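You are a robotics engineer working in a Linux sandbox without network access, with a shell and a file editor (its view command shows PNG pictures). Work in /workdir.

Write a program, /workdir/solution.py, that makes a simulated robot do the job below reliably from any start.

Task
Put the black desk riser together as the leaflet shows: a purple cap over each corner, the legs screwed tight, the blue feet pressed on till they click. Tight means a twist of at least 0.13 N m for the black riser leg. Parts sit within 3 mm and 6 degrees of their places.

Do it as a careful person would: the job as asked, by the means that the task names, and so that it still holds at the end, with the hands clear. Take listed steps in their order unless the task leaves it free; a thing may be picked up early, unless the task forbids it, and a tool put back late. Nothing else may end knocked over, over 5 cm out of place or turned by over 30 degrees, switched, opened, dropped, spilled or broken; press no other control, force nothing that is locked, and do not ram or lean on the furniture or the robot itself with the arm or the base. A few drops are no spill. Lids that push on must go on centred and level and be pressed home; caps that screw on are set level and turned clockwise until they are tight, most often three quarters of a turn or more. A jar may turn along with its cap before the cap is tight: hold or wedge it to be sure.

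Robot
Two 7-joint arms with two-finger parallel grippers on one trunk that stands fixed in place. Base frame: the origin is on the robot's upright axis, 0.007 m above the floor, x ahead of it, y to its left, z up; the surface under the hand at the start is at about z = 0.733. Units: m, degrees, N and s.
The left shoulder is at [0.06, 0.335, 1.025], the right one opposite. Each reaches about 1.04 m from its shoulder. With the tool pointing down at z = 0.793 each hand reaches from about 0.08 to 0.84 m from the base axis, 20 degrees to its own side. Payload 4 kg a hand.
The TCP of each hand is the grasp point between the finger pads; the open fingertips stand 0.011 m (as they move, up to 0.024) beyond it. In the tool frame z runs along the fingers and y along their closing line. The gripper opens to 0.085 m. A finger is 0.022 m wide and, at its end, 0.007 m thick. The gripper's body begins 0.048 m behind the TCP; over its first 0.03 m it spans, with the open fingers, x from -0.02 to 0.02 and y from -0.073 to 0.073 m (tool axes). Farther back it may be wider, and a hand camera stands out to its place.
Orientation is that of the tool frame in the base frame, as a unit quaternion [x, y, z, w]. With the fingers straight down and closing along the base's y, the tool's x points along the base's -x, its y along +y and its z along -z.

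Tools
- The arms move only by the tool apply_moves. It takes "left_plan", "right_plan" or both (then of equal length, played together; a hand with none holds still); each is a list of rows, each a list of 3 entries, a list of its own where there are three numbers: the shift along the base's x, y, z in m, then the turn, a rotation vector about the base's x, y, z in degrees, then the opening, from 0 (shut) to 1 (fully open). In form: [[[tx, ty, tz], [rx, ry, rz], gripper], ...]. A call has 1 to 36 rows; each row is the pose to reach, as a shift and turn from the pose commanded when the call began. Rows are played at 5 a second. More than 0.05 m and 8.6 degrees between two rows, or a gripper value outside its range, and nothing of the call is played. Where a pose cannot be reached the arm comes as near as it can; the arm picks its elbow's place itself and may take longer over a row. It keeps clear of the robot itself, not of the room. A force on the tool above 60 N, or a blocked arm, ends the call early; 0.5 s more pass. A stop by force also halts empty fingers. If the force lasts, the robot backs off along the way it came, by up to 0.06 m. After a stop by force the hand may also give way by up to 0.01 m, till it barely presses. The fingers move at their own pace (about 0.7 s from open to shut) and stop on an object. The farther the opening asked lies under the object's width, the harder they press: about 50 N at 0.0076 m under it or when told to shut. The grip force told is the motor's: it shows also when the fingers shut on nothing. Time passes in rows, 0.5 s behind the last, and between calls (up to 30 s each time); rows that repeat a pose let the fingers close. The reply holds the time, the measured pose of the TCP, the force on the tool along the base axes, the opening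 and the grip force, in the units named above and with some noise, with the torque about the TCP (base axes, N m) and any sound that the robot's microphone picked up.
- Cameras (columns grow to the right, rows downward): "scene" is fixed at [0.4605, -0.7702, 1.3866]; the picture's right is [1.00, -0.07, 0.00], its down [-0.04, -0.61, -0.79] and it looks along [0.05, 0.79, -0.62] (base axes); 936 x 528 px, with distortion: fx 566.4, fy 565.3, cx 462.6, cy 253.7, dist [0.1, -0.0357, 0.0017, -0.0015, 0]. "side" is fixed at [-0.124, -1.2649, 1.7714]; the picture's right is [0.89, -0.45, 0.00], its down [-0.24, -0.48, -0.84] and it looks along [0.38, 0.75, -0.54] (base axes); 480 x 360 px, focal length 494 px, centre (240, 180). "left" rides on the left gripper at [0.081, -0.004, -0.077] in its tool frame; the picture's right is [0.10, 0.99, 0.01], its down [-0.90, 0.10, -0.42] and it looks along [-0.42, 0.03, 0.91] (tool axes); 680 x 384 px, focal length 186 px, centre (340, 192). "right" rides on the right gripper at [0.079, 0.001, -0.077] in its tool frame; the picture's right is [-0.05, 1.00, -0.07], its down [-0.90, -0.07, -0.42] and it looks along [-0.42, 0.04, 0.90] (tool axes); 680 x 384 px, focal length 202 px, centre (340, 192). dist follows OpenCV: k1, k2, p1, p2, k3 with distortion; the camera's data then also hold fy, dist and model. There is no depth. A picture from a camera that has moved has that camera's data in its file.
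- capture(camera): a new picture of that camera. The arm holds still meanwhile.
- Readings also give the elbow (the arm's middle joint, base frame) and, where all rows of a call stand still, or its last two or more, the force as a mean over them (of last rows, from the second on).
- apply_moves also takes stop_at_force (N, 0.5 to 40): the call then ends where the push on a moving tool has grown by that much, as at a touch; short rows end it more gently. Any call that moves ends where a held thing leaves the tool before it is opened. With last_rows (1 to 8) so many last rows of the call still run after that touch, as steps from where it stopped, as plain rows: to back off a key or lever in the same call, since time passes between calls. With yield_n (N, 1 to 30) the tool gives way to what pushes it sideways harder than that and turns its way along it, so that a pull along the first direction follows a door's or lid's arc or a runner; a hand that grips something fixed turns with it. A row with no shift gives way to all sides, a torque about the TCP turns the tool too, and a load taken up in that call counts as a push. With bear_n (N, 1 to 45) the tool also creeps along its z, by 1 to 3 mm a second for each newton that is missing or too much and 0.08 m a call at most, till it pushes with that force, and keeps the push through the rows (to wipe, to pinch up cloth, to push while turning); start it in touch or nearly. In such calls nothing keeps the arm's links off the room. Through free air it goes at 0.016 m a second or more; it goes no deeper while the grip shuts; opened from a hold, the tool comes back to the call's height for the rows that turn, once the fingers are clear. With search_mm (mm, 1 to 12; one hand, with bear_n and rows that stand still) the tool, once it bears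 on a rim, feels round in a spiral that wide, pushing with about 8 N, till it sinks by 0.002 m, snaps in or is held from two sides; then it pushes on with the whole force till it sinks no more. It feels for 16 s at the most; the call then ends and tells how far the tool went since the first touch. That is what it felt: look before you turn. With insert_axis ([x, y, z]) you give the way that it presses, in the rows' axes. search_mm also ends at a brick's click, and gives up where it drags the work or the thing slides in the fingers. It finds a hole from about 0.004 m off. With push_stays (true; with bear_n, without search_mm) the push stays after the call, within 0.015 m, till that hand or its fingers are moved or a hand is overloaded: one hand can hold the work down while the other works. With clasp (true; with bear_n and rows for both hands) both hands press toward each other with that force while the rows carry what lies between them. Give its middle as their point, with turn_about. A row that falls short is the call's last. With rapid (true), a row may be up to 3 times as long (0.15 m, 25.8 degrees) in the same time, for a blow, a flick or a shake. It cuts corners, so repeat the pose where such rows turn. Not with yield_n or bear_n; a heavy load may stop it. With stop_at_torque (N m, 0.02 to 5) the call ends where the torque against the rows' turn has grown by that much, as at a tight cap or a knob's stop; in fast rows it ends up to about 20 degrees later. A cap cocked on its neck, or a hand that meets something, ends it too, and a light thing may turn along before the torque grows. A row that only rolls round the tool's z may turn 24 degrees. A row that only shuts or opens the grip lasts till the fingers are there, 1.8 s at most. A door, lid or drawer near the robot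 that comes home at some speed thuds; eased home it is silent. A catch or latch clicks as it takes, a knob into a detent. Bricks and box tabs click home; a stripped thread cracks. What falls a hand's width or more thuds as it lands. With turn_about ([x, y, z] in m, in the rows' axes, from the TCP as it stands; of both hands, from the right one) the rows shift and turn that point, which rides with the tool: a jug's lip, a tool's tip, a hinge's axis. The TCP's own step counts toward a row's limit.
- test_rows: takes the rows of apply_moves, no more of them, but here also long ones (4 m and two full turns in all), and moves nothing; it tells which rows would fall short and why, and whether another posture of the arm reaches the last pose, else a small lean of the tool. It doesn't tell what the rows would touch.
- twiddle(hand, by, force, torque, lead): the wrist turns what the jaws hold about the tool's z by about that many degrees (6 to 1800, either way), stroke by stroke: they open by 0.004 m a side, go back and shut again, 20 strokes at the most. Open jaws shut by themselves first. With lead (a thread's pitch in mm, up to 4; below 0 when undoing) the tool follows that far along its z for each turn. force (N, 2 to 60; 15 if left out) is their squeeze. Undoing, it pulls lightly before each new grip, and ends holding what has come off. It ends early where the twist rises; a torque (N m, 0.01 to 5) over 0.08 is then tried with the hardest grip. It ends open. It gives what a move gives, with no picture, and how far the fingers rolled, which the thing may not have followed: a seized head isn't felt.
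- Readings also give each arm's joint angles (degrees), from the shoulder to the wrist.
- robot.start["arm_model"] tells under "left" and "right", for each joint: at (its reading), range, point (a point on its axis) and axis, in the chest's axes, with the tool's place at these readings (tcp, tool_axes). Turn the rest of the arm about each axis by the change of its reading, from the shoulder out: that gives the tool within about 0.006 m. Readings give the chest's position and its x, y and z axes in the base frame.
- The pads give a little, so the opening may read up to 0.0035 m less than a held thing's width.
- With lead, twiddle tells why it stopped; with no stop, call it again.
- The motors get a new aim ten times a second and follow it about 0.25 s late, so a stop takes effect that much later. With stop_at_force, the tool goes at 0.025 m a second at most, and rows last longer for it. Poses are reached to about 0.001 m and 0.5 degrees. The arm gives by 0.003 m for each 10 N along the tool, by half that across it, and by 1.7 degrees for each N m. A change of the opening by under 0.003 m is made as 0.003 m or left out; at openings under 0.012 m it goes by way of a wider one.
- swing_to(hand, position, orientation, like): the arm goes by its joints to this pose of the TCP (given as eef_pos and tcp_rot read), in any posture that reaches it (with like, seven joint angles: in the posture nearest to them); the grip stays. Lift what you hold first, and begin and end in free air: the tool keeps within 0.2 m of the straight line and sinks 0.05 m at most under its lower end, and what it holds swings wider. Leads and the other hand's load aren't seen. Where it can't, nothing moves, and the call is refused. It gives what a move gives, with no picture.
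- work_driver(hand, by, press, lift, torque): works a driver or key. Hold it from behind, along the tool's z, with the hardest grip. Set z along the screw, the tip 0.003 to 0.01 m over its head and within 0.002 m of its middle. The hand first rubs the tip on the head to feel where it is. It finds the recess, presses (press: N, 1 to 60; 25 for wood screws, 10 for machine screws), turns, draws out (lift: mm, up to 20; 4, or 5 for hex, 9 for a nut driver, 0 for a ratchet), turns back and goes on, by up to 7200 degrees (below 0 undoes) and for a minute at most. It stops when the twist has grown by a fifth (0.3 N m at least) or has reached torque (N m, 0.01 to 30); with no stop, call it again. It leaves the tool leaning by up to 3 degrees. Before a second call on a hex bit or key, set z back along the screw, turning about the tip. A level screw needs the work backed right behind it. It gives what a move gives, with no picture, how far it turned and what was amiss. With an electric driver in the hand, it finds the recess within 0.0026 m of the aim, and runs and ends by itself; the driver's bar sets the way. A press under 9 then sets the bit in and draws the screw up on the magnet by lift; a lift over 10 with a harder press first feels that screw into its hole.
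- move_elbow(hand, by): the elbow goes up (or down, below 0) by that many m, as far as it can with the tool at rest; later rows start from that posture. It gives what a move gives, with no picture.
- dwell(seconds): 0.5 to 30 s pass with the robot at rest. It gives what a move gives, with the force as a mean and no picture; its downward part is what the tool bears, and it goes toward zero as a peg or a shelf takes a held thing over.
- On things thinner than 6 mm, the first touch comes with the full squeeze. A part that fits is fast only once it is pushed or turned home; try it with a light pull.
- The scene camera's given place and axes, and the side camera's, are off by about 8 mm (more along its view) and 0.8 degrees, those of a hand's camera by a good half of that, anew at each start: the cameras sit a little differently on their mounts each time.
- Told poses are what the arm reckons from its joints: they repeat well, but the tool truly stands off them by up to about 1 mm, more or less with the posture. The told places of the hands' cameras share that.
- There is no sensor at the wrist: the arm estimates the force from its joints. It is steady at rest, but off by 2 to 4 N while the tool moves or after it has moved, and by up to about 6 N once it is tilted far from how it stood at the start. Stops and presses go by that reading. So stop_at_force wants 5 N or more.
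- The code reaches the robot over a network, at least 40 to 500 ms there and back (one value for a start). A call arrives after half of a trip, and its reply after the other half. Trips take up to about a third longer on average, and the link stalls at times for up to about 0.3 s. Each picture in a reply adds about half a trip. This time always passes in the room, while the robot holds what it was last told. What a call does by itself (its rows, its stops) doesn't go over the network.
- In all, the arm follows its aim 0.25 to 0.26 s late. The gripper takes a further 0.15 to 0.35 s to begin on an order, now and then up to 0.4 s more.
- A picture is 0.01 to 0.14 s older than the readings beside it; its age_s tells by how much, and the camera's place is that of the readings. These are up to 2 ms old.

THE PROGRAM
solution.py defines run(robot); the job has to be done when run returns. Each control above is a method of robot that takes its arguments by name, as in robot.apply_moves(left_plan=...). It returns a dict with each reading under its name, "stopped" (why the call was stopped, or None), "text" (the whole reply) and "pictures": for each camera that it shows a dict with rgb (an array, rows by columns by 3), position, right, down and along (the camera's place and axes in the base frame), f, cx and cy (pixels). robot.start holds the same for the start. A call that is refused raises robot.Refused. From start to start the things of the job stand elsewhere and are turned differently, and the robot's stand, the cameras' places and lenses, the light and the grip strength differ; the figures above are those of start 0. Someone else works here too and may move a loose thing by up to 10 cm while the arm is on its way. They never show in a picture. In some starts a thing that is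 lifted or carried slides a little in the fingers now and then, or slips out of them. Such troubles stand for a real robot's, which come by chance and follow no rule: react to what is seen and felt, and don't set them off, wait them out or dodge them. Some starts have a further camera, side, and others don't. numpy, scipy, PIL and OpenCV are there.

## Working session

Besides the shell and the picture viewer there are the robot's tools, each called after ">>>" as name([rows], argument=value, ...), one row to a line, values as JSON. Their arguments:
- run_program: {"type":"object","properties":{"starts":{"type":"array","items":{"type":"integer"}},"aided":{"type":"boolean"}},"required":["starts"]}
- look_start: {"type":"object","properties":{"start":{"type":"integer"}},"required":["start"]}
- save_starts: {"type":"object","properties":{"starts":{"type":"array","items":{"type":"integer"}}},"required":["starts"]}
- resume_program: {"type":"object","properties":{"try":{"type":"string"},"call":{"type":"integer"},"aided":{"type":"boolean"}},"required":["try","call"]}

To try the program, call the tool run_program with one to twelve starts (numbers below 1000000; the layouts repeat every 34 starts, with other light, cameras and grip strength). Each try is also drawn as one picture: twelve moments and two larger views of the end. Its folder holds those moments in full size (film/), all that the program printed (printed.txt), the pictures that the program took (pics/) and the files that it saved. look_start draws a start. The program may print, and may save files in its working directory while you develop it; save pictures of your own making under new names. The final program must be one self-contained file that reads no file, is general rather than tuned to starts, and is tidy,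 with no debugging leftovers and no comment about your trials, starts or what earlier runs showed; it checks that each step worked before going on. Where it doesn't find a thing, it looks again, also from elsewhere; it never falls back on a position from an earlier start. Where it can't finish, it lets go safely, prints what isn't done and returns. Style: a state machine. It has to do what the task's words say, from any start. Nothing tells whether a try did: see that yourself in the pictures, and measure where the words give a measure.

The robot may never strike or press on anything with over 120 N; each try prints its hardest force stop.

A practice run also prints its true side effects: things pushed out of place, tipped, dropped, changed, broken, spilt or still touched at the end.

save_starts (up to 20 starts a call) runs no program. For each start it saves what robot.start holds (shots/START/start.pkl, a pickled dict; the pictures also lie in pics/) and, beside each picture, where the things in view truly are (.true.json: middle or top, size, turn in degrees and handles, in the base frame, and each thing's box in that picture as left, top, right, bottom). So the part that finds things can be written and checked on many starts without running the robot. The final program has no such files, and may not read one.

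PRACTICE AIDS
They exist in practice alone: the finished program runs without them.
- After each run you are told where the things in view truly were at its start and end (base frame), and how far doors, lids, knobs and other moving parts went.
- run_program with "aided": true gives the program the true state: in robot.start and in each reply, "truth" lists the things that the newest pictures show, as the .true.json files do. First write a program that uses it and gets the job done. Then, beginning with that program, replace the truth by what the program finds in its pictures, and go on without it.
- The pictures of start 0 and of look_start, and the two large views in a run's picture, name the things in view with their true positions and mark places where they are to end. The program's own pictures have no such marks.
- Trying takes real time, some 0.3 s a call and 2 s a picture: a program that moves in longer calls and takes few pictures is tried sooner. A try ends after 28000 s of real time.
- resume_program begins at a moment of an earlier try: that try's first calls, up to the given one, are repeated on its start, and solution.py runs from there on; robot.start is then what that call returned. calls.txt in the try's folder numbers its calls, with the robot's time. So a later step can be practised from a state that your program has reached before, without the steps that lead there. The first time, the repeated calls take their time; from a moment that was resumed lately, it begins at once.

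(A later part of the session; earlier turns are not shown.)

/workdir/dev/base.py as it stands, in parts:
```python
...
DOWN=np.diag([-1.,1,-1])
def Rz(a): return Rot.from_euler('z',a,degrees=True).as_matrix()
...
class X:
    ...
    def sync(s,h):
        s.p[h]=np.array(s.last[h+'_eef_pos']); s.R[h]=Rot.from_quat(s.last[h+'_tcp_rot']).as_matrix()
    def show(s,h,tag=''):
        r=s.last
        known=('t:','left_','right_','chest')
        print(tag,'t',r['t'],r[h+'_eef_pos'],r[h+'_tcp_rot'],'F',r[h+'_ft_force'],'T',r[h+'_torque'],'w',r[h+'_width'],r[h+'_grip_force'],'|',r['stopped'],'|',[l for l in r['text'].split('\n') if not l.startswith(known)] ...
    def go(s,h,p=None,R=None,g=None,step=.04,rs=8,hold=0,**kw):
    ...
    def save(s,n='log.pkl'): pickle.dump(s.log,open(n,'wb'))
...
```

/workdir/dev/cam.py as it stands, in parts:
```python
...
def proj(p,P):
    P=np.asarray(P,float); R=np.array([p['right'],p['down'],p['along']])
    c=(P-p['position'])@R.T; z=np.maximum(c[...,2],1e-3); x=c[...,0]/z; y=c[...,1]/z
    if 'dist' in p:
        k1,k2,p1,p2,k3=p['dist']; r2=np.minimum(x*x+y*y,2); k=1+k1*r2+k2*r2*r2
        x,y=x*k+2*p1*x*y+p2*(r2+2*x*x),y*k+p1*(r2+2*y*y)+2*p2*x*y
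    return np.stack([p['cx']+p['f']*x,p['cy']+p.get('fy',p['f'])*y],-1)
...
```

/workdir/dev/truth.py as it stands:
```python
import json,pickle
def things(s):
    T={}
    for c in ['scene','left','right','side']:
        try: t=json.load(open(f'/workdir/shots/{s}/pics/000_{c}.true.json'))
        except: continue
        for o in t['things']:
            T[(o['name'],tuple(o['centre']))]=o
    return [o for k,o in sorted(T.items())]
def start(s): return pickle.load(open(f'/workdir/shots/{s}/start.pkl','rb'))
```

```bash
cd /workdir; head -7 runs/005_start0/printed.txt | cut -c1-150; python3 - <<'E'
import pickle,cv2,numpy as np,sys
sys.path.insert(0,'dev'); from cam import *
L=pickle.load(open('runs/005_start0/log.pkl','rb'))
ims=[]
for r in L:
    if r['tag'] in('footshow',) and sum(1 for i in ims)>10: continue
    if r['tag'].endswith('back') or r['tag'].endswith('above'): continue
    p=list(r['pictures'].values())[0]; c=proj(p,np.array(r['read']['left_eef_pos'])-[0,0,.02]).astype(int)
    im=cv2.getRectSubPix(np.ascontiguousarray(p['rgb'][...,::-1]),(180,180),(float(c[0]),float(c[1])))
    im=(255*(im/255)**.7).astype(np.uint8)
    im=cv2.resize(im,None,fx=2.2,fy=2.2,interpolation=cv2.INTER_CUBIC); cv2.putText(im,r['tag'],(5,20),0,.6,(0,255,255),1); ims.append(im)
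ims+=[ims[0]*0]*4
cv2.imwrite('/tmp/v.png',np.vstack([np.hstack(ims[i*4:i*4+4]) for i in range(3)]))
E
```

```text
swing [-13.  41.   0. 105. -79.  97. -33.] [-14.2, 41.4, -1.9, 105.1, -78.7, 96.2, -32.9] 6.0
 t 9.6 [0.5, -0.1204, 1.0797] [-0.5, 0.499, 0.5, 0.501] F [-1.2, 1.6, -1.4] T [0.01, -0.1, 0.11] w 0.0851 0.0 | None | []
swing [-14.  29.   0. 104.  -0.  47. 104.] [-14.9, 29.0, -1.5, 103.8, 1.0, 47.0, 102.7] 2.2
 t 12.7 [0.4833, 0.4324, 0.8698] [0.708, -0.706, 0.001, -0.001] F [-0.9, 0.3, 0.9] T [-0.02, -0.04, -0.04] w 0.0851 0.0 | None | []
down t 19.6 [0.4829, 0.4321, 0.77] [0.708, -0.706, 0.001, -0.001] F [-2.9, 0.3, 0.7] T [0.03, -0.25, 0.01] w 0.0511 0.0 | None | ["left joints allow a
shut t 21.9 [0.4835, 0.4321, 0.7715] [0.708, -0.706, 0.002, -0.002] F [-2.0, 0.9, 3.3] T [-0.19, -0.26, -0.03] w 0.0308 50.1 | None | ["left joints al
up t 23.6 [0.4822, 0.4323, 0.8701] [0.708, -0.707, 0.0, 0.0] F [-2.2, 0.3, -1.4] T [-0.07, -0.34, -0.07] w 0.0308 49.9 | None | ["left joints allow a 
```

View /tmp/v.png

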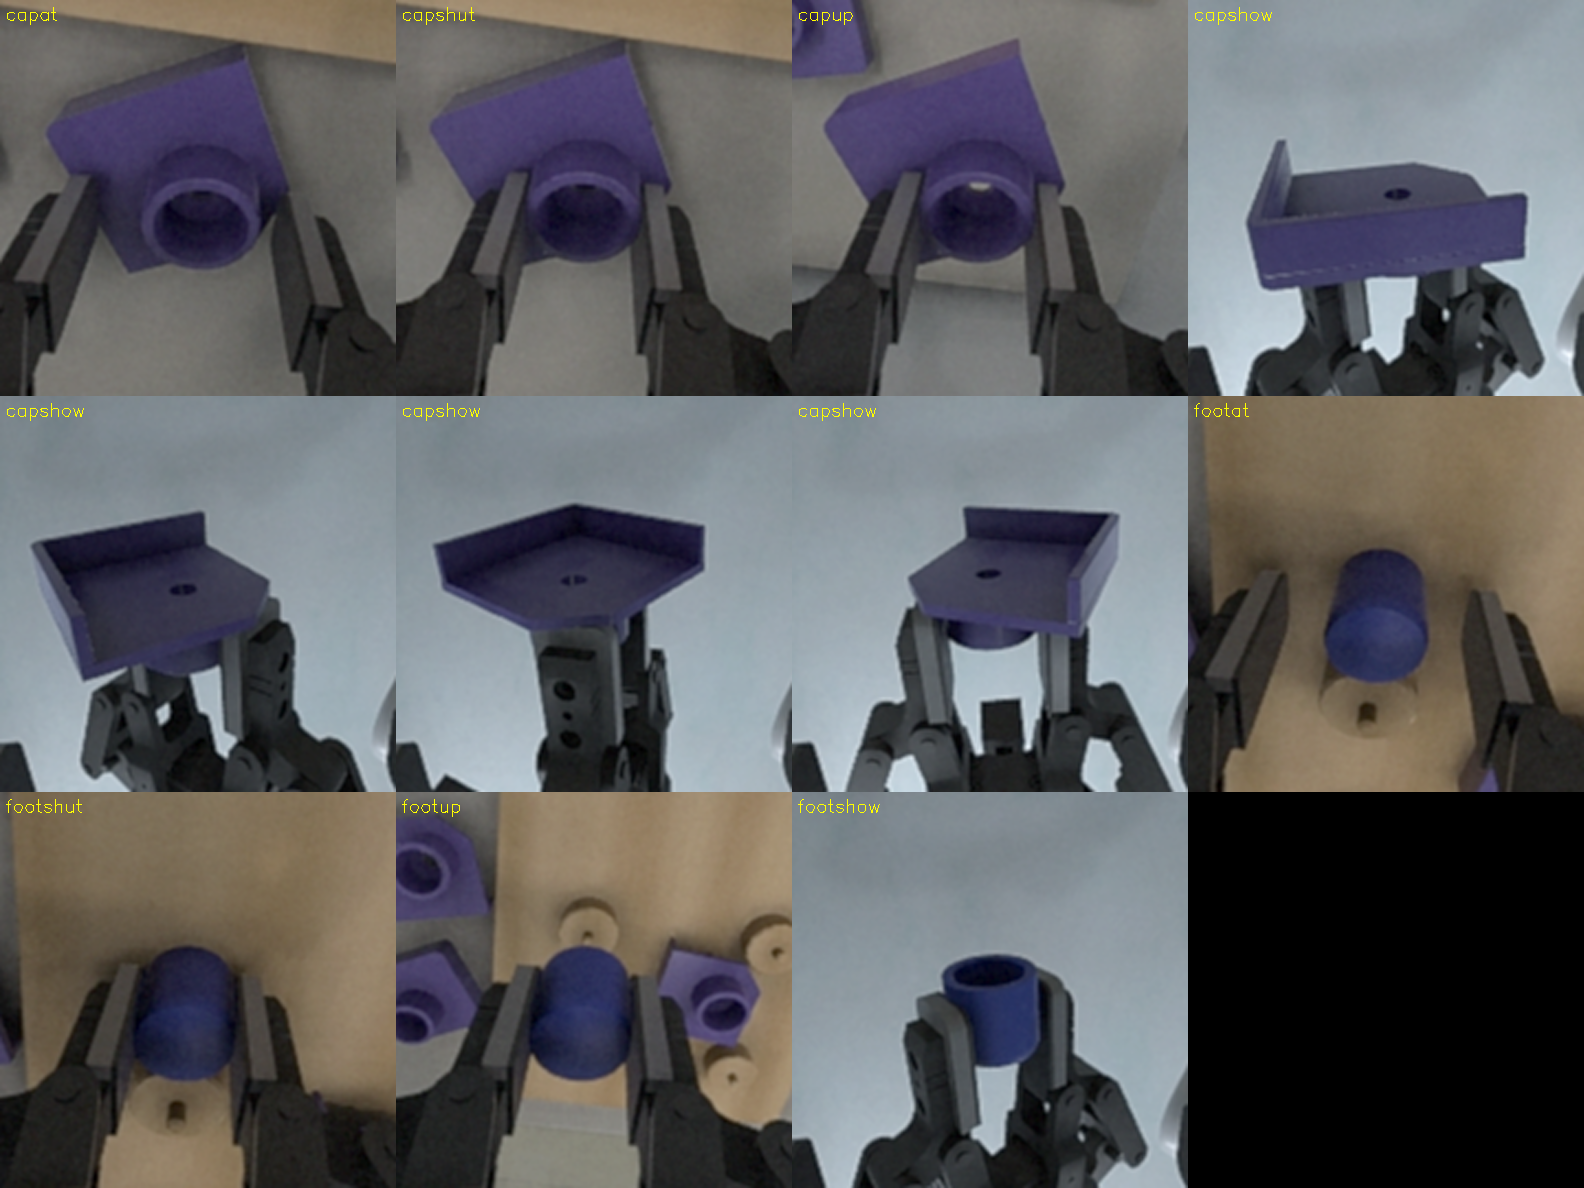

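```bash
cd /workdir
cat > dev/fit0.py <<'E'
import numpy as np, cv2, pickle
from scipy.spatial.transform import Rotation as Rot
def pose(R=np.eye(3),p=(0,0,0)):
    T=np.eye(4);T[:3,:3]=R;T[:3,3]=p;return T
def tw(x): return pose(Rot.from_rotvec(x[3:6]).as_matrix(),x[:3])
def ap(T,P): return P@T[:3,:3].T+T[:3,3]
class V:
    def __init__(s,r):
        s.h,p=list(r['pictures'].items())[0]; s.tag=r['tag']; s.rgb=p['rgb']; s.im=p['rgb'].astype(np.float32); s.f=p['f']; s.c=np.array([p['cx'],p['cy']])
        s.told=pose(Rot.from_matrix(np.array([p['right'],p['down'],p['along']]).T).as_matrix(),p['position']); s.r=r
    def proj(s,P,k):
        c=ap(np.linalg.inv(s.told@tw(k)),P); xy=c[:,:2]/np.maximum(c[:,2:],.005)
        return s.c+k[7:9]*1000+s.f*(1+k[6])*xy*(1+k[9]*np.minimum((xy**2).sum(1,keepdims=True),4))
def ring(r,z,c=(0,0),n=32):
    a=np.arange(n)*2*np.pi/n; return np.c_[c[0]+r*np.cos(a),c[1]+r*np.sin(a),np.full(n,z)]
def prism(xy,z0,z1): return np.r_[np.c_[xy,np.full(len(xy),z0)],np.c_[xy,np.full(len(xy),z1)]]
def rect(x0,x1,y0,y1): return np.array([[x0,y0],[x1,y0],[x1,y1],[x0,y1]])
def hull(uv):
    i=cv2.convexHull(uv.astype(np.float32),returnPoints=False).ravel(); j=np.roll(i,-1); d=uv[j]-uv[i]; L=np.hypot(*d.T)+1e-9
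    n=np.c_[d[:,1],-d[:,0]]/L[:,None]
    if ((uv[i]-uv.mean(0))*n).sum()<0: n=-n
    return i,j,L,n,(uv[i]*n).sum(1)
def fingers(w):
    tip=-.0322+np.sqrt(.05715**2-(w/2-.005)**2)-.0004; out=[]
    for sg in(1,-1):
        a=np.r_[prism(rect(-.011,.011,w/2,w/2+.0075),tip,tip-.038),prism(rect(-.008,.008,w/2,w/2+.016),tip-.012,tip-.038)]
        b=np.r_[prism(rect(-.014,.014,w/2+.001,w/2+.022),tip-.036,tip-.04),prism(rect(-.02,.02,w/2,w/2+.034),tip-.044,tip-.055),prism(rect(-.02,.02,.005,.073),-.075,-.085)]
        out+=[a*[1,sg,1],b*[1,sg,1]]
    return out
def samples(v,groups,k,mask,step=2.):
    I=[];J=[];T=[];N=[];o=0
    for g in groups:
        U=[v.proj(p,k) for p in g];H=[hull(u) for u in U]
        for a,(u,(i,j,L,n,b)) in enumerate(zip(U,H)):
            cs=np.r_[0,np.cumsum(L)]; s=np.arange(.5*step,cs[-1],max(step,cs[-1]/250)); e=np.searchsorted(cs,s)-1; t=(s-cs[e])/L[e]
            q=v.proj(g[a][i[e]]*(1-t[:,None])+g[a][j[e]]*t[:,None],k); ok=(q>4).all(1)&(q<[675,379]).all(1)
            for c,h in enumerate(H):
                if c!=a: ok&=((q+.7*n[e])@h[3].T-h[4]).max(1)>0
            qi=np.clip(q.round().astype(int),0,[679,383]); ok&=~mask[qi[:,1],qi[:,0]]
            I+=[i[e][ok]+o];J+=[j[e][ok]+o];T+=[t[ok]];N+=[n[e][ok]];o+=len(u)
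    return np.concatenate(I),np.concatenate(J),np.concatenate(T)[:,None],np.concatenate(N)
def edges(v,q,n,reach):
    t=np.arange(-reach-1,reach+1.01,.5); tg=n[:,::-1]*[1,-1]; pr=0
    for o in(-1,0,1):
        g=(q[:,None]+o*tg[:,None]+t[None,:,None]*n[:,None]).astype(np.float32); pr=pr+cv2.remap(v.im,g[...,0],g[...,1],cv2.INTER_CUBIC,borderMode=cv2.BORDER_REPLICATE)/3
    d=np.linalg.norm(pr[:,2:]-pr[:,:-2],axis=2); m=(d[:,1:-1]*np.exp(-.5*(t[2:-2]/reach)**2)).argmax(1)+1; r=np.arange(len(q))
    a,b,c=d[r,m-1],d[r,m],d[r,m+1]
    return t[m+1]+.5*np.clip(.5*(a-c)/np.minimum(a-2*b+c,-1e-3),-1,1),b
def fmask(v,k,tool,w):
    m=np.zeros((384,680),np.uint8)
    for p in fingers(w): cv2.fillConvexPoly(m,cv2.convexHull(np.clip(v.proj(ap(tool,p),k),-3000,3000).astype(np.int32)),1)
    return cv2.dilate(m,np.ones((7,7)))>0
def toolof(v,h): 
    r=v.r['read']; return pose(Rot.from_quat(r[h+'_tcp_rot']).as_matrix(),r[h+'_eef_pos'])
def fit(views,model,kf,x,sig,reaches,maskh=None):
    x=np.array(x,float);x0=x.copy();sig=np.array(sig)
    for reach in reaches:
        A=[];B=[];W=[]
        for v in views:
            h=maskh or v.h; k=kf(x,v); G=model(x,v); I,J,T,N=samples(v,G,k,fmask(v,k,toolof(v,h),v.r['read'][h+'_width']))
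            def f(x):
                P=np.concatenate([p for g in model(x,v) for p in g]); return v.proj(P[I]*(1-T)+P[J]*T,kf(x,v))
            q=f(x); d,c=edges(v,q,N,reach); v.dbg=(q,N,d)
            A+=[np.array([((f(x+1e-5*e)-q)*N).sum(1)/1e-5 if s>0 else 0*d for e,s in zip(np.eye(len(x)),sig)]).T];B+=[d];W+=[np.clip(c/15,0,1)**2]
        A=np.concatenate(A);B=np.concatenate(B);W=np.concatenate(W);dx=0*x;pr=np.diag(1/np.maximum(sig,1e-9)**2)
        for it in range(5):
            w=W/(1+((B-A@dx)/(.2*reach))**2)**2; H=(A.T*w)@A+pr; dx=np.linalg.solve(H,(A.T*w)@B+pr@(x0-x))
        x+=dx
    r=B-A@dx; print('n',len(B),'rms',np.sqrt((w*r*r).sum()/w.sum()).round(3),'inl',(abs(r)<.6).mean().round(2))
    return x,np.sqrt(np.diag(np.linalg.inv(H)))
def draw(v,z=2,box=None):
    im=cv2.resize((255*(v.rgb[...,::-1]/255)**.7).astype(np.uint8),None,fx=z,fy=z,interpolation=cv2.INTER_CUBIC); q,N,d=v.dbg
    for a,e in zip(q,d): cv2.circle(im,tuple(((a+.5)*z-.5).round().astype(int).tolist()),0 if z<3 else 1,(0,255,0) if abs(e)<.5 else (0,0,255),-1)
    if box: im=cv2.getRectSubPix(im,(box,box),tuple(float(t) for t in ((q.min(0)+q.max(0))/2*z).round()))
    return im
E
cat > /tmp/a.py <<'E'
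import sys; sys.path.insert(0,'/workdir/dev')
from fit0 import *
np.set_printoptions(suppress=True,precision=2,linewidth=150)
L=[V(r) for r in pickle.load(open('/workdir/runs/004_start0/log.pkl','rb'))]
vs=[v for v in L if v.tag=='top']
def model(x,v):
    cx,cy,cz,yaw,a,b,th,sa,sb,rw,hw,rs,hs,la,lb=x[20:]
    T=pose(Rot.from_rotvec([0,0,yaw]).as_matrix(),[cx,cy,cz])
    G=[[prism(rect(-a,a,-b,b),-th,0)],[prism(rect(-la,la,-lb,lb),0,0.0002)]]
    for i in(1,-1):
        for j in(1,-1):
            c=(i*sa,j*sb); G+=[[np.r_[ring(rw,0,c),ring(rw,hw,c)],np.r_[ring(rs,0,c),ring(rs,hs,c)]]]
    return [[ap(T,p) for p in g] for g in G]
kf=lambda x,v: x[:10] if v.h=='left' else x[10:20]
x=[0]*20+[.522,-.028,.746,np.pi/2,.1615,.1075,.013,.1315,.0775,.0085,.0003,.003,.012,.043,.019]
ks=[.005]*3+[.01]*3+[0,0,0,0]
x,s=fit(vs,model,kf,x,ks*2+[.003]*3+[.02]+[0,0,0,.005,.005,0,0,0,0,.005,.005],[10,8,6,4,3])
for ks in([.005]*3+[.01]*3+[.02,.002,.002,.02],[.005]*3+[.01]*3+[0,0,0,0]):
  if ks[-1]==0: x[6:10]=x[16:20]=[0,-.0005,-.0005,0]
  x,s=fit(vs,model,kf,x,ks*2+[.003]*3+[.02]+[.003]*11,[3,2,2,1.5,1.5])
  print(x[:10]*1000,s[:10]*1000,x[10:20]*1000,x[20:]*1000,s[20:]*1000,sep='\n')
np.save('/tmp/k.npy',x)
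ims=[]
for v in vs[:2]:
    im=draw(v,2); m=fmask(v,kf(x,v),toolof(v,v.h),.085); cv2.drawContours(im,[c*2 for c in cv2.findContours(m.astype(np.uint8),0,1)[0]],-1,(0,255,255)); ims.append(im)
cv2.imwrite('/tmp/v.png',ims[1])
E
python3 /tmp/a.py
```

```text
n 5453 rms 0.218 inl 0.92
n 5466 rms 0.13 inl 0.95
[ 3.01 -2.07  4.05  1.32 -0.79 -1.07 -4.   -0.46  0.22 -1.89]
[0.24 0.2  0.49 1.02 1.14 2.2  1.74 0.18 0.28 1.56]
[-0.97 -3.56  7.17 -1.01 -3.7   5.68  0.36 -0.91 -0.68  0.65]
[ 521.77  -28.57  745.25 1571.12  161.19  107.28   13.    131.52   77.6     8.66    0.76    2.4    11.99   38.07   19.13]
[0.03 0.05 0.25 2.33 0.33 0.22 3.   0.28 0.17 0.07 0.25 0.19 0.35 0.11 0.06]
n 5472 rms 0.131 inl 0.93
[ 3.03 -2.59  2.8   2.48 -0.98 -1.07  0.   -0.5  -0.5   0.  ]
[0.22 0.17 0.36 0.51 1.04 2.12 0.   0.   0.   0.  ]
[-0.75 -3.31  7.06 -0.77 -2.84  5.67  0.   -0.5  -0.5   0.  ]
[ 521.75  -28.6   745.4  1570.99  161.19  107.31   13.    131.64   77.7     8.72    0.55    2.3    12.04   38.09   19.14]
[0.03 0.05 0.22 2.24 0.22 0.15 3.   0.19 0.12 0.06 0.23 0.17 0.33 0.08 0.05]
```

View /tmp/v.png

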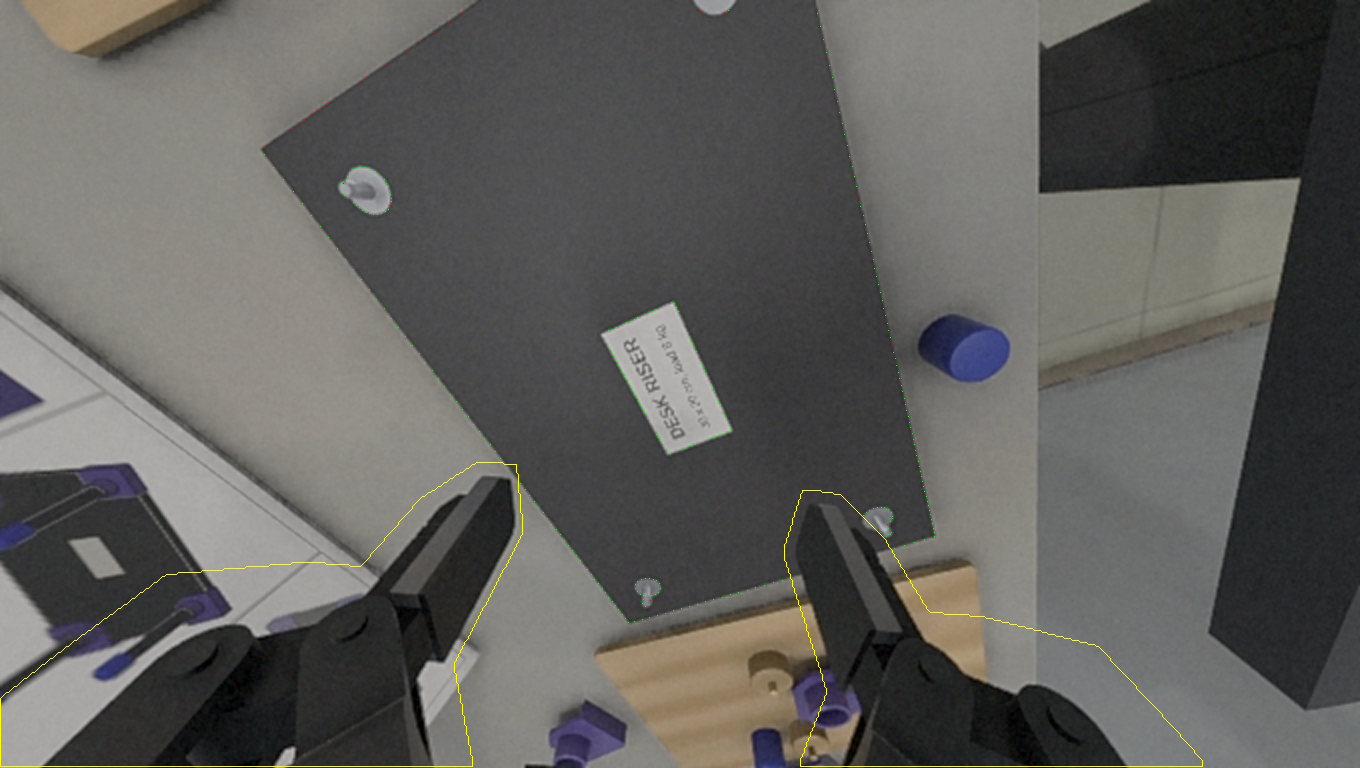

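```bash
cd /workdir && cat > /tmp/a.py <<'E'
import sys; sys.path.insert(0,'/workdir/dev')
from fit0 import *
np.set_printoptions(suppress=True,precision=2,linewidth=150)
K=np.load('/tmp/k.npy'); S=1.0745
L=[V(r) for r in pickle.load(open('/workdir/runs/004_start0/log.pkl','rb'))]
L5=[V(r) for r in pickle.load(open('/workdir/runs/005_start0/log.pkl','rb'))]
def cap(g,inner=False):
    out,inn,ch,pt,sk,st,rc,hc,ri,rh=g*S
    G=[[prism(np.array([[out,out],[-inn,out],[-inn,-ch],[-ch,-inn],[out,-inn]]),0,pt),prism(rect(out-st,out,-inn,out),-sk,pt),prism(rect(-inn,out,out-st,out),-sk,pt),np.r_[ring(rc,pt),ring(rc,hc)]]]
    if inner==1: G+=[[ring(ri,hc)]]
    if inner==2: G+=[[ring(rh,0)]]
    return G
g0=np.array([.032,.022,.005,.003,.010,.003,.0145,.018,.011,.0035])
kf=lambda x,v: K[:10] if v.h=='left' else K[10:20]
vs=[v for v in L if v.tag=='cap']
T0=pose(Rot.from_euler('z',-65,degrees=True).as_matrix(),[.4789,.4265,.7438])
def model(x,v): return [[ap(T0@tw(x[:6]),p) for p in g] for g in cap(x[6:],0)]
x,s=fit(vs,model,kf,np.r_[[0]*6,g0],[.005]*3+[.1]*3+[0]*10,[10,8,6,4,3])
def model(x,v): return [[ap(T0@tw(x[:6]),p) for p in g] for g in cap(x[6:],1)]
x,s=fit(vs,model,kf,x,[.005]*3+[.1]*3+[.002]*10,[4,3,3,2,2,1.5,1.5]); print(x*1000,s*1000,(T0@tw(x))[:3,3]*1000,sep='\n')
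ims=[draw(v,4,500) for v in (vs[0],vs[5],vs[7])]
vs=[v for v in L5 if v.tag in('capshow','capup','capback')]
G0=np.linalg.inv(toolof([v for v in L5 if v.tag=='capshut'][0],'left'))@T0@tw(x); G0[1,3]=0
def model(x,v): return [[ap(pose(p=x[16:19]*(v.h=='right'))@toolof(v,'left')@G0@tw(x[:6]),p) for p in g] for g in cap(x[6:16],1+(v.h=='right'))]
x,s=fit(vs,model,kf,np.r_[[0]*6,x[6:],0,0,0],[.005]*3+[.1]*3+[0]*10+[.001]*3,[8,6,4,3])
x,s=fit(vs,model,kf,x,[.005]*3+[.1]*3+[.002]*10+[.001]*3,[4,3,3,2,2,1.5,1.5]); print(x*1000,s*1000,(G0@tw(x))*1000,sep='\n')
ims+=[draw(v,4,500) for v in (vs[0],vs[1],vs[4])]
cv2.imwrite('/tmp/v.png',np.vstack([np.hstack(ims[i*3:i*3+3]) for i in range(2)]))
vs=[v for v in L5 if v.tag in('footshow','footup','footback')]
def model(x,v):
    r,h,ri=x[6:9]*S; G=[[np.r_[ring(r,0),ring(r,h)]]]+([[ring(ri,0)]] if v.h=='right' else [])
    return [[ap(pose(p=x[9:12]*(v.h=='right'))@toolof(v,'left')@pose(np.diag([-1,1,-1]),[0,0,.029])@tw(x[:6]),p) for p in g] for g in G]
x,s=fit(vs,model,kf,np.r_[[0]*6,.0128,.024,.01,x[16:19]],[.005]*3+[.05]*2+[0]+[.002]*3+[.0003]*3,[6,4,3,2,2,1.5]); print(x*1000,s*1000,sep='\n')
sys.path.insert(0,'dev'); from truth import *
for n in['purple corner cap','blue foot','black riser leg','black riser top','leg board']:
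    print(n,np.mean([np.array(o['size'])/[t for t in things(s) if 'top' in t['name']][0]['size'][0]*300 for s in range(34) for o in things(s) if o['name']==n],0))
print([(round([t for t in things(s) if 'top' in t['name']][0]['size'][0]/.3,2),o['size']) for s in range(8) for o in things(s) if o['name']=='corner cap board'])
E
python3 /tmp/a.py
```

```text
n 1602 rms 0.268 inl 0.63
n 1996 rms 0.153 inl 0.82
[ 0.83 -0.14  0.86  0.97 -5.34  5.81 31.6  22.19  7.91  3.1  10.73  2.97 13.43 17.22 11.2   3.5 ]
[0.08 0.08 0.19 3.24 2.89 2.37 0.11 0.12 0.18 0.24 0.26 0.28 0.15 0.19 0.06 2.  ]
[479.13 425.69 744.66]
n 1259 rms 0.259 inl 0.75
n 1254 rms 0.158 inl 0.8
[ 0.25  0.11  0.41  2.52  1.18  1.16 31.52 22.02  8.22  3.19 10.85  2.56 13.68 16.91 11.25  3.54  0.51  0.56 -0.63]
[0.12 0.12 0.2  2.49 2.72 2.29 0.12 0.14 0.29 0.15 0.15 0.22 0.22 0.22 0.13 0.19 0.06 0.28 0.22]
[[  904.54  -426.37    -2.28     6.57]
 [ -426.38  -904.55    -0.75    -0.2 ]
 [   -1.74     1.65 -1000.      26.41]
 [    0.       0.       0.    1000.  ]]
n 584 rms 0.178 inl 0.64
[ -0.15  -0.11  -0.15 -21.26  -1.57   0.    12.46  23.26  11.16   0.48   0.52  -0.6 ]
[0.12 0.13 0.2  8.13 7.76 0.   0.1  0.19 0.2  0.1  0.26 0.21]
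purple corner cap [53.59 53.59 28.  ]
blue foot [25.59 25.59 24.  ]
black riser leg [ 18.94  18.94 114.97]
black riser top [300.   199.95  22.95]
leg board [210.   279.98  18.59]
[(1.08, [0.213, 0.285, 0.031]), (0.97, [0.224, 0.303, 0.028]), (1.05, [0.211, 0.276, 0.03]), (1.01, [0.202, 0.301, 0.029]), (0.93, [0.202, 0.28, 0.029]), (0.99, [0.215, 0.273, 0.028]), (0.96, [0.207, 0.285, 0.027]), (0.93, [0.199, 0.279, 0.029])]
```

View /tmp/v.png

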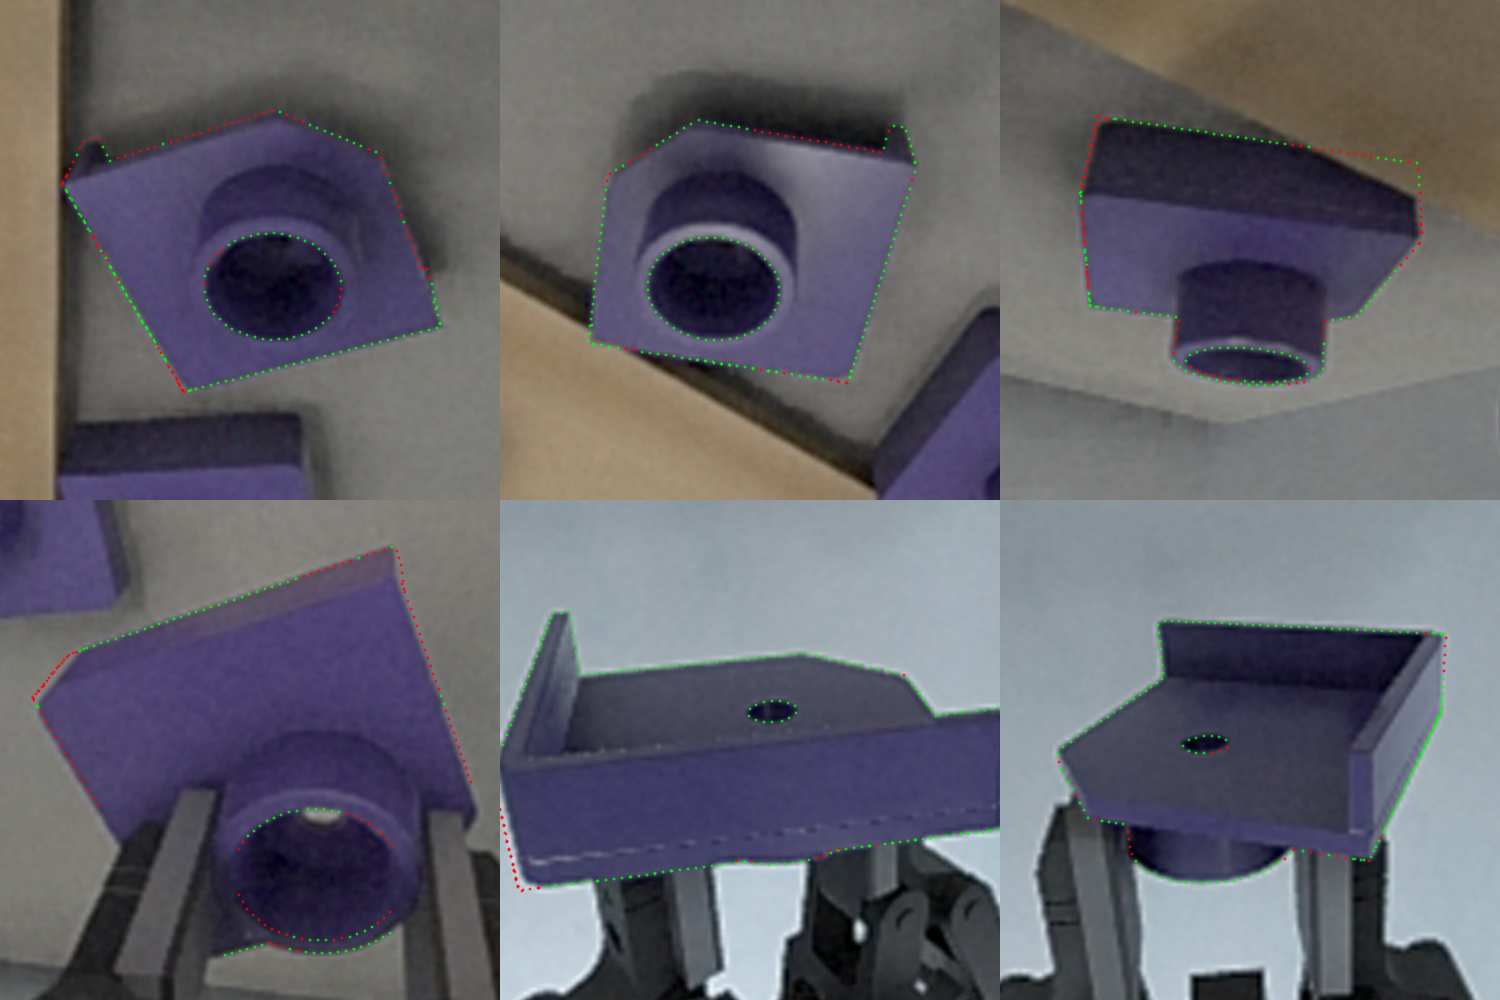

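```bash
cd /workdir
cat dev/base.py - > solution.py <<'E'
def run(robot):
    x=X(robot)
    def cap(h,tag,name=None):
        r=x.cap(h,tag); r['read']=x.last
        for o in r['truth']:
            if 'top' in o['name'] or np.hypot(o['centre'][0]-.444,o['centre'][1]-.103)<.04: print('    ',o['name'],o['centre'],o['yaw'],o['tilt'],o['foot_top_z'])
    h='left'
    p=np.array([.4791,.4257,.7735]); st=np.array([.444,.1031,.7454])
    x.go('right',[.45,-.3,1.0],Rz(-40)@DOWN)
    x.go(h,p+[0,0,.05],Rz(40)@DOWN,g=.55); x.go(h,p,step=.01); x.go(h,g=0); x.show(h,'shut')
    x.go(h,p+[0,0,.06]); x.go(h,st+[0,0,.09],Rz(194.7)@DOWN); x.go(h,st+[0,0,.045]); x.show(h,'hover'); cap(h,'caphover')
    x.go(h,st+[0,0,.025],step=.003,stop_at_force=6); x.show(h,'down'); cap(h,'capdown')
    x.go(h,g=.55); x.go(h,st+[0,0,.09]); cap(h,'capdone')
    x.go(h,[.591,.325,.85],Rz(180)@DOWN)
    h='right'
    p=np.array([.502,-.297,.854])
    x.go(h,p+[0,0,.06],Rz(-90)@DOWN,g=.45); x.go(h,p,step=.01); x.go(h,g=0); x.show(h,'shut')
    x.go(h,p+[0,0,.06]); cap(h,'legup')
    x.go(h,st+[0,0,.16],Rz(-120)@DOWN); x.go(h,st+[0,0,.112+.022]); x.show(h,'hover'); cap(h,'leghover')
    x.go(h,st+[0,0,.11],step=.003,stop_at_force=6); x.show(h,'down'); cap(h,'legdown')
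    for k in range(8):
        t=time.time(); x.last=robot.twiddle(hand=h,by=360,force=30,torque=.16,lead=1.0); x.show(h,'twiddle %.0f'%(time.time()-t)); print(x.last['right_joint angles']); cap(h,'tw'); x.sync(h)
        if x.last['stopped']: break
    x.go(h,g=.5); x.go(h,x.p[h]+[0,0,.06]); cap(h,'legdone')
    x.go(h,[.45,-.3,1.0])
    h='left'
    p=np.array([.591,.325,.772])
    x.go(h,p,step=.01); x.go(h,g=0); x.go(h,p+[0,0,.15]); x.go(h,st+[0,0,.18]); x.go(h,st+[0,0,.127+.03+.004]); cap(h,'foothover')
    x.go(h,st+[0,0,.127+.005],step=.003,stop_at_force=6); x.show(h,'down'); cap(h,'footdown')
    x.go(h,st+[0,0,.127-.005],step=.002,stop_at_force=38); x.show(h,'press'); cap(h,'footpress')
    x.go(h,g=.55); x.go(h,st+[0,0,.2]); cap(h,'footdone')
    x.save()
E
```

```text
(no output)
```

>>> run_program(starts=[0], aided=true)

```text
start 0: the program ran to its end; ended at 181 s after 49 calls; force stops 0; side effects: none; picture: runs/006_start0/film.png
truly, at the start (base frame, m): black riser top middle [0.522, -0.028, 0.745], turned -90.0 degrees; purple corner cap middle [0.578, 0.415, 0.748], turned 101.0 degrees; purple corner cap middle [0.744, 0.261, 0.748], turned 105.0 degrees; purple corner cap middle [0.486, 0.424, 0.748], turned -65.0 degrees; purple corner cap middle [0.516, 0.253, 0.757], turned 82.0 degrees; black riser leg middle [0.583, -0.295, 0.804], turned -61.0 degrees; blue foot middle [0.591, 0.325, 0.755], turned -149.0 degrees; black riser leg middle [0.573, -0.416, 0.804], turned 123.0 degrees; blue foot middle [0.384, 0.012, 0.746], turned 126.0 degrees; black riser leg middle [0.502, -0.297, 0.804], turned 28.0 degrees; blue foot middle [0.651, -0.295, 0.755], turned -114.0 degrees; black riser leg middle [0.49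, -0.367, 0.804], turned -6.0 degrees; blue foot middle [0.645, -0.369, 0.755], turned 55.0 degrees; corner cap board middle [0.54, 0.273, 0.748], turned -93.0 degrees; leg board middle [0.51, -0.336, 0.743], turned -97.0 degrees
truly, at the end (base frame, m): black riser top middle [0.519, -0.026, 0.745], turned -90.0 degrees; purple corner cap middle [0.578, 0.415, 0.748], turned 101.0 degrees; purple corner cap middle [0.744, 0.261, 0.748], turned 105.0 degrees; purple corner cap middle [0.436, 0.11, 0.749], turned 90.0 degrees; purple corner cap middle [0.516, 0.253, 0.757], turned 82.0 degrees; black riser leg middle [0.583, -0.295, 0.804], turned -61.0 degrees; blue foot middle [0.483, 0.031, 0.759], turned 20.0 degrees; black riser leg middle [0.573, -0.416, 0.804], turned 123.0 degrees; blue foot middle [0.384, 0.012, 0.746], turned 126.0 degrees; black riser leg middle [0.441, 0.105, 0.811], turned 167.0 degrees; blue foot middle [0.651, -0.295, 0.755], turned -114.0 degrees; black riser leg middle [0.49, -0.367, 0.804], turned -6.0 degrees; blue foot middle [0.645, -0.369, 0.755], turned 55.0 degrees; leg board middle [0.51, -0.336, 0.743], turned -97.0 degrees; corner cap board middle [0.54, 0.273, 0.748], turned -93.0 degrees
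the wrist rose to the torque asked for']
[58.9, 46.3, 19.9, 72.8, -15.7, 63.6, -112.3]
     black riser top [0.52, -0.027, 0.745] -90.0 0 [0.733, 0.757]
     purple corner cap [0.437, 0.109, 0.749] 90.0 0 [0.734, 0.764]
     black riser leg [0.442, 0.105, 0.811] 166.0 0 [0.749, 0.873]
     black riser top [0.52, -0.027, 0.745] -90.0 0 [0.733, 0.757]
     purple corner cap [0.437, 0.109, 0.749] 90.0 0 [0.734, 0.764]
     black riser leg [0.442, 0.105, 0.811] 166.0 0 [0.749, 0.873]
     black riser top [0.52, -0.027, 0.745] -90.0 0 [0.733, 0.757]
     purple corner cap [0.437, 0.109, 0.749] 90.0 0 [0.734, 0.764]
     blue foot [0.444, 0.103, 0.889] -149.0 0 [0.876, 0.902]
     black riser leg [0.442, 0.105, 0.811] 166.0 0 [0.749, 0.873]
down t 173.6 [0.4433, 0.103, 0.902] [1.0, 0.001, 0.002, -0.001] F [0.1, 0.6, 0.2] T [-0.07, 0.09, 0.03] w 0.0273 49.5 | stopped in row 4 (left hand): the force on the tool changed by as much as was asked; the commanded pose now lies on the row's line, as far along as the tool got | ["left joints allow a turn about the tool's z of: [260.0, -200.0]", "stopped in row 4 (left hand): the force on the tool changed by as much as was asked; the commanded pose now lies on the row's line, as far along as the tool got"]
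     black riser top [0.52, -0.027, 0.745] -90.0 0 [0.733, 0.757]
     purple corner cap [0.437, 0.109, 0.749] 90.0 0 [0.734, 0.764]
     blue foot [0.444, 0.103, 0.885] -149.0 0 [0.872, 0.898]
     black riser leg [0.442, 0.105, 0.811] 166.0 0 [0.749, 0.873]
press t 177.7 [0.4487, 0.1042, 0.8946] [1.0, 0.002, 0.006, 0.001] F [-2.3, 0.7, 0.0] T [-0.03, -0.29, -0.06] w 0.0269 49.4 | stopped in row 15 (left hand): the force on the tool changed by as much as was asked; the commanded pose now lies on the row's line, as far along as the tool got | ["left joints allow a turn about the tool's z of: [260.0, -200.0]", "stopped in row 15 (left hand): the force on the tool changed by as much as was asked; the commanded pose now lies on the row's line, as far along as the tool got"]
     black riser top [0.519, -0.026, 0.745] -90.0 0 [0.733, 0.757]
     purple corner cap [0.436, 0.11, 0.749] 90.0 0 [0.734, 0.764]
     blue foot [0.448, 0.104, 0.881] -142.0 22 [0.862, 0.9]
     black riser leg [0.441, 0.105, 0.811] 167.0 0 [0.749, 0.873]
     black riser top [0.519, -0.026, 0.745] -90.0 0 [0.733, 0.757]
     purple corner cap [0.436, 0.11, 0.749] 90.0 0 [0.734, 0.764]
     black riser leg [0.441, 0.105, 0.811] 167.0 0 [0.749, 0.873]
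```

```bash
cd /workdir; sed -e 's/"\(left\|right\) joints allow[^"]*"//' runs/006_start0/printed.txt | cut -c1-600 | head -42
```

```text
shut t 9.1 [0.4787, 0.4255, 0.7739] [-0.342, 0.94, -0.001, -0.002] F [-1.8, -0.1, 1.1] T [-0.01, -0.24, -0.01] w 0.0297 50.0 | None | []
hover t 16.1 [0.4443, 0.103, 0.7906] [0.992, 0.127, 0.0, 0.001] F [-0.4, 1.3, -0.1] T [-0.16, -0.02, -0.14] w 0.0297 49.6 | None | []
     black riser top [0.522, -0.028, 0.745] -90.0 0 [0.733, 0.757]
     purple corner cap [0.438, 0.109, 0.765] 90.0 0 [0.749, 0.78]
down t 18.7 [0.444, 0.1032, 0.7747] [0.992, 0.127, 0.0, 0.001] F [-3.0, 1.1, 0.3] T [-0.08, -0.41, 0.0] w 0.0297 49.3 | stopped in row 7 (left hand): the force on the tool changed by as much as was asked; the commanded pose now lies on the row's line, as far along as the tool got | [, "stopped in row 7 (left hand): the force on the tool changed by as much as was asked; the commanded pose now lies on the row's line, as far along as the tool got"]
     black riser top [0.521, -0.028, 0.745] -90.0 0 [0.733, 0.757]
     purple corner cap [0.438, 0.108, 0.749] 90.0 0 [0.734, 0.764]
     black riser top [0.521, -0.028, 0.745] -90.0 0 [0.733, 0.757]
     purple corner cap [0.438, 0.108, 0.749] 90.0 0 [0.734, 0.764]
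shut t 30.3 [0.5018, -0.2967, 0.8548] [0.708, 0.706, -0.001, 0.002] F [1.2, -0.4, -0.4] T [0.0, 0.27, 0.01] w 0.0199 49.6 | None | []
     black riser top [0.521, -0.028, 0.745] -90.0 0 [0.733, 0.757]
     purple corner cap [0.438, 0.108, 0.749] 90.0 0 [0.734, 0.764]
hover t 35.8 [0.4441, 0.1033, 0.881] [0.867, 0.499, 0.001, 0.002] F [0.2, -0.1, -1.0] T [0.04, 0.09, 0.04] w 0.0199 49.7 | None | []
     black riser top [0.521, -0.028, 0.745] -90.0 0 [0.733, 0.757]
     purple corner cap [0.438, 0.108, 0.749] 90.0 0 [0.734, 0.764]
     black riser leg [0.443, 0.103, 0.83] -2.0 0 [0.768, 0.892]
down t 38.5 [0.4436, 0.103, 0.8649] [0.866, 0.5, -0.001, 0.002] F [1.1, -0.5, 1.8] T [-0.05, 0.4, 0.12] w 0.0199 50.8 | stopped in row 8 (right hand): the force on the tool changed by as much as was asked; the commanded pose now lies on the row's line, as far along as the tool got | [, "stopped in row 8 (right hand): the force on the tool changed by as much as was asked; the commanded pose now lies on the row's line, as far along as the tool got"]
     black riser top [0.521, -0.028, 0.745] -90.0 0 [0.733, 0.757]
     purple corner cap [0.438, 0.108, 0.749] 90.0 0 [0.734, 0.764]
     black riser leg [0.443, 0.103, 0.814] -3.0 0 [0.753, 0.876]
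twiddle 26 t 61.6 [0.4441, 0.1029, 0.8642] [-0.502, 0.865, 0.0, -0.001] F [-0.5, -0.1, -0.7] T [-0.08, 0.1, 0.22] w 0.0311 0.1 | None | ['fingers rolled: 360.0', 'strokes: 3']
[64.5, 48.0, 32.1, 72.9, -25.7, 66.2, -150.5]
     black riser top [0.521, -0.028, 0.745] -90.0 0 [0.733, 0.757]
     purple corner cap [0.438, 0.108, 0.749] 90.0 0 [0.734, 0.764]
     black riser leg [0.443, 0.103, 0.813] -3.0 0 [0.752, 0.875]
twiddle 37 t 94.2 [0.4434, 0.1033, 0.8642] [-0.5, 0.866, 0.002, 0.002] F [2.1, 0.1, -0.4] T [-0.03, 0.35, 0.12] w 0.0311 0.2 | None | ['fingers rolled: 360.0', 'strokes: 3']
[64.2, 47.6, 31.3, 73.5, -25.1, 65.3, -151.0]
     black riser top [0.521, -0.028, 0.745] -90.0 0 [0.733, 0.757]
     purple corner cap [0.438, 0.108, 0.749] 90.0 0 [0.734, 0.764]
     black riser leg [0.443, 0.103, 0.812] -3.0 0 [0.75, 0.874]
twiddle 37 t 127.0 [0.4434, 0.1042, 0.8631] [-0.5, 0.866, -0.001, 0.003] F [0.7, 0.0, 0.1] T [-0.15, 0.11, 0.05] w 0.0311 0.1 | None | ['fingers rolled: 360.0', 'strokes: 3']
[64.3, 47.7, 31.1, 73.3, -24.7, 65.2, -151.5]
     black riser top [0.52, -0.028, 0.745] -90.0 0 [0.733, 0.757]
     purple corner cap [0.438, 0.108, 0.749] 90.0 0 [0.734, 0.764]
     black riser leg [0.443, 0.104, 0.811] -3.0 0 [0.749, 0.873]
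twiddle 31 t 154.8 [0.4421, 0.104, 0.8633] [0.795, -0.606, 0.002, 0.0] F [1.3, 0.1, -1.3] T [-0.21, 0.26, 0.03] w 0.0311 0.1 | the twist at the wrist rose to the torque asked for | ['fingers rolled: 164.0', 'strokes: 3', 'stopped: the twist at the wrist rose to the torque asked for']
[58.9, 46.3, 19.9, 72.8, -15.7, 63.6, -112.3]
     black riser top [0.52, -0.027, 0.745] -90.0 0 [0.733, 0.757]
     purple corner cap [0.437, 0.109, 0.749] 90.0 0 [0.734, 0.764]
     black riser leg [0.442, 0.105, 0.811] 166.0 0 [0.749, 0.873]
     black riser top [0.52, -0.027, 0.745] -90.0 0 [0.733, 0.757]
     purple corner cap [0.437, 0.109, 0.749] 90.0 0 [0.734, 0.764]
```

```bash
cd /workdir && sed -n 18,40p runs/006_start0/calls.txt | tr '\n' ';'; cat dev/base.py - > solution.py <<'E'
def run(robot):
    x=X(robot)
    def cap(h,tag,name=None):
        r=x.cap(h,tag); r['read']=x.last
        print('    ',[(o['centre'],o['yaw']) for o in r['truth'] if 'top' in o['name'] or np.hypot(o['centre'][0]-.444,o['centre'][1]-.103)<.04])
    h='right'
    def sh(tag):
        r=x.last; print(tag,r['t'],r['right_eef_pos'],'yaw',Rot.from_matrix(Rot.from_quat(r['right_tcp_rot']).as_matrix()@DOWN).as_rotvec(degrees=True)[2].round(1),r['right_ft_force'],r['right_torque'],r['right_width'],r['stopped'],[l for l in r['text'].split('\n') if not l.startswith(('t:','left','right','chest','stopped'))])
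    x.go(h,g=0); sh('shut')
    for k in range(12):
        x.go(h,R=Rz(-3)@x.R[h],hold=3); sh('turn'); cap(h,'t')
    x.go(h,g=.4); x.go(h,hold=3); sh('open'); cap(h,'t')
    for tq in(.2,.3,.5):
        x.last=robot.twiddle(hand=h,by=30,force=50,torque=tq,lead=1.0); sh('tw%s'%tq); cap(h,'tw')
E
```

```text
18 31.5 s apply_moves;19 31.8 s capture;20 34.9 s apply_moves;21 35.8 s apply_moves;22 36.0 s capture;23 38.5 s apply_moves;24 38.7 s capture;25 61.6 s twiddle;26 61.9 s capture;27 94.2 s twiddle;28 94.4 s capture;29 127.0 s twiddle;30 127.2 s capture;31 154.8 s twiddle;32 155.1 s capture;33 156.5 s apply_moves;34 157.8 s apply_moves;35 158.0 s capture;36 161.0 s apply_moves;37 163.3 s apply_moves;38 164.9 s apply_moves;39 167.2 s apply_moves;40 170.1 s apply_moves;
```

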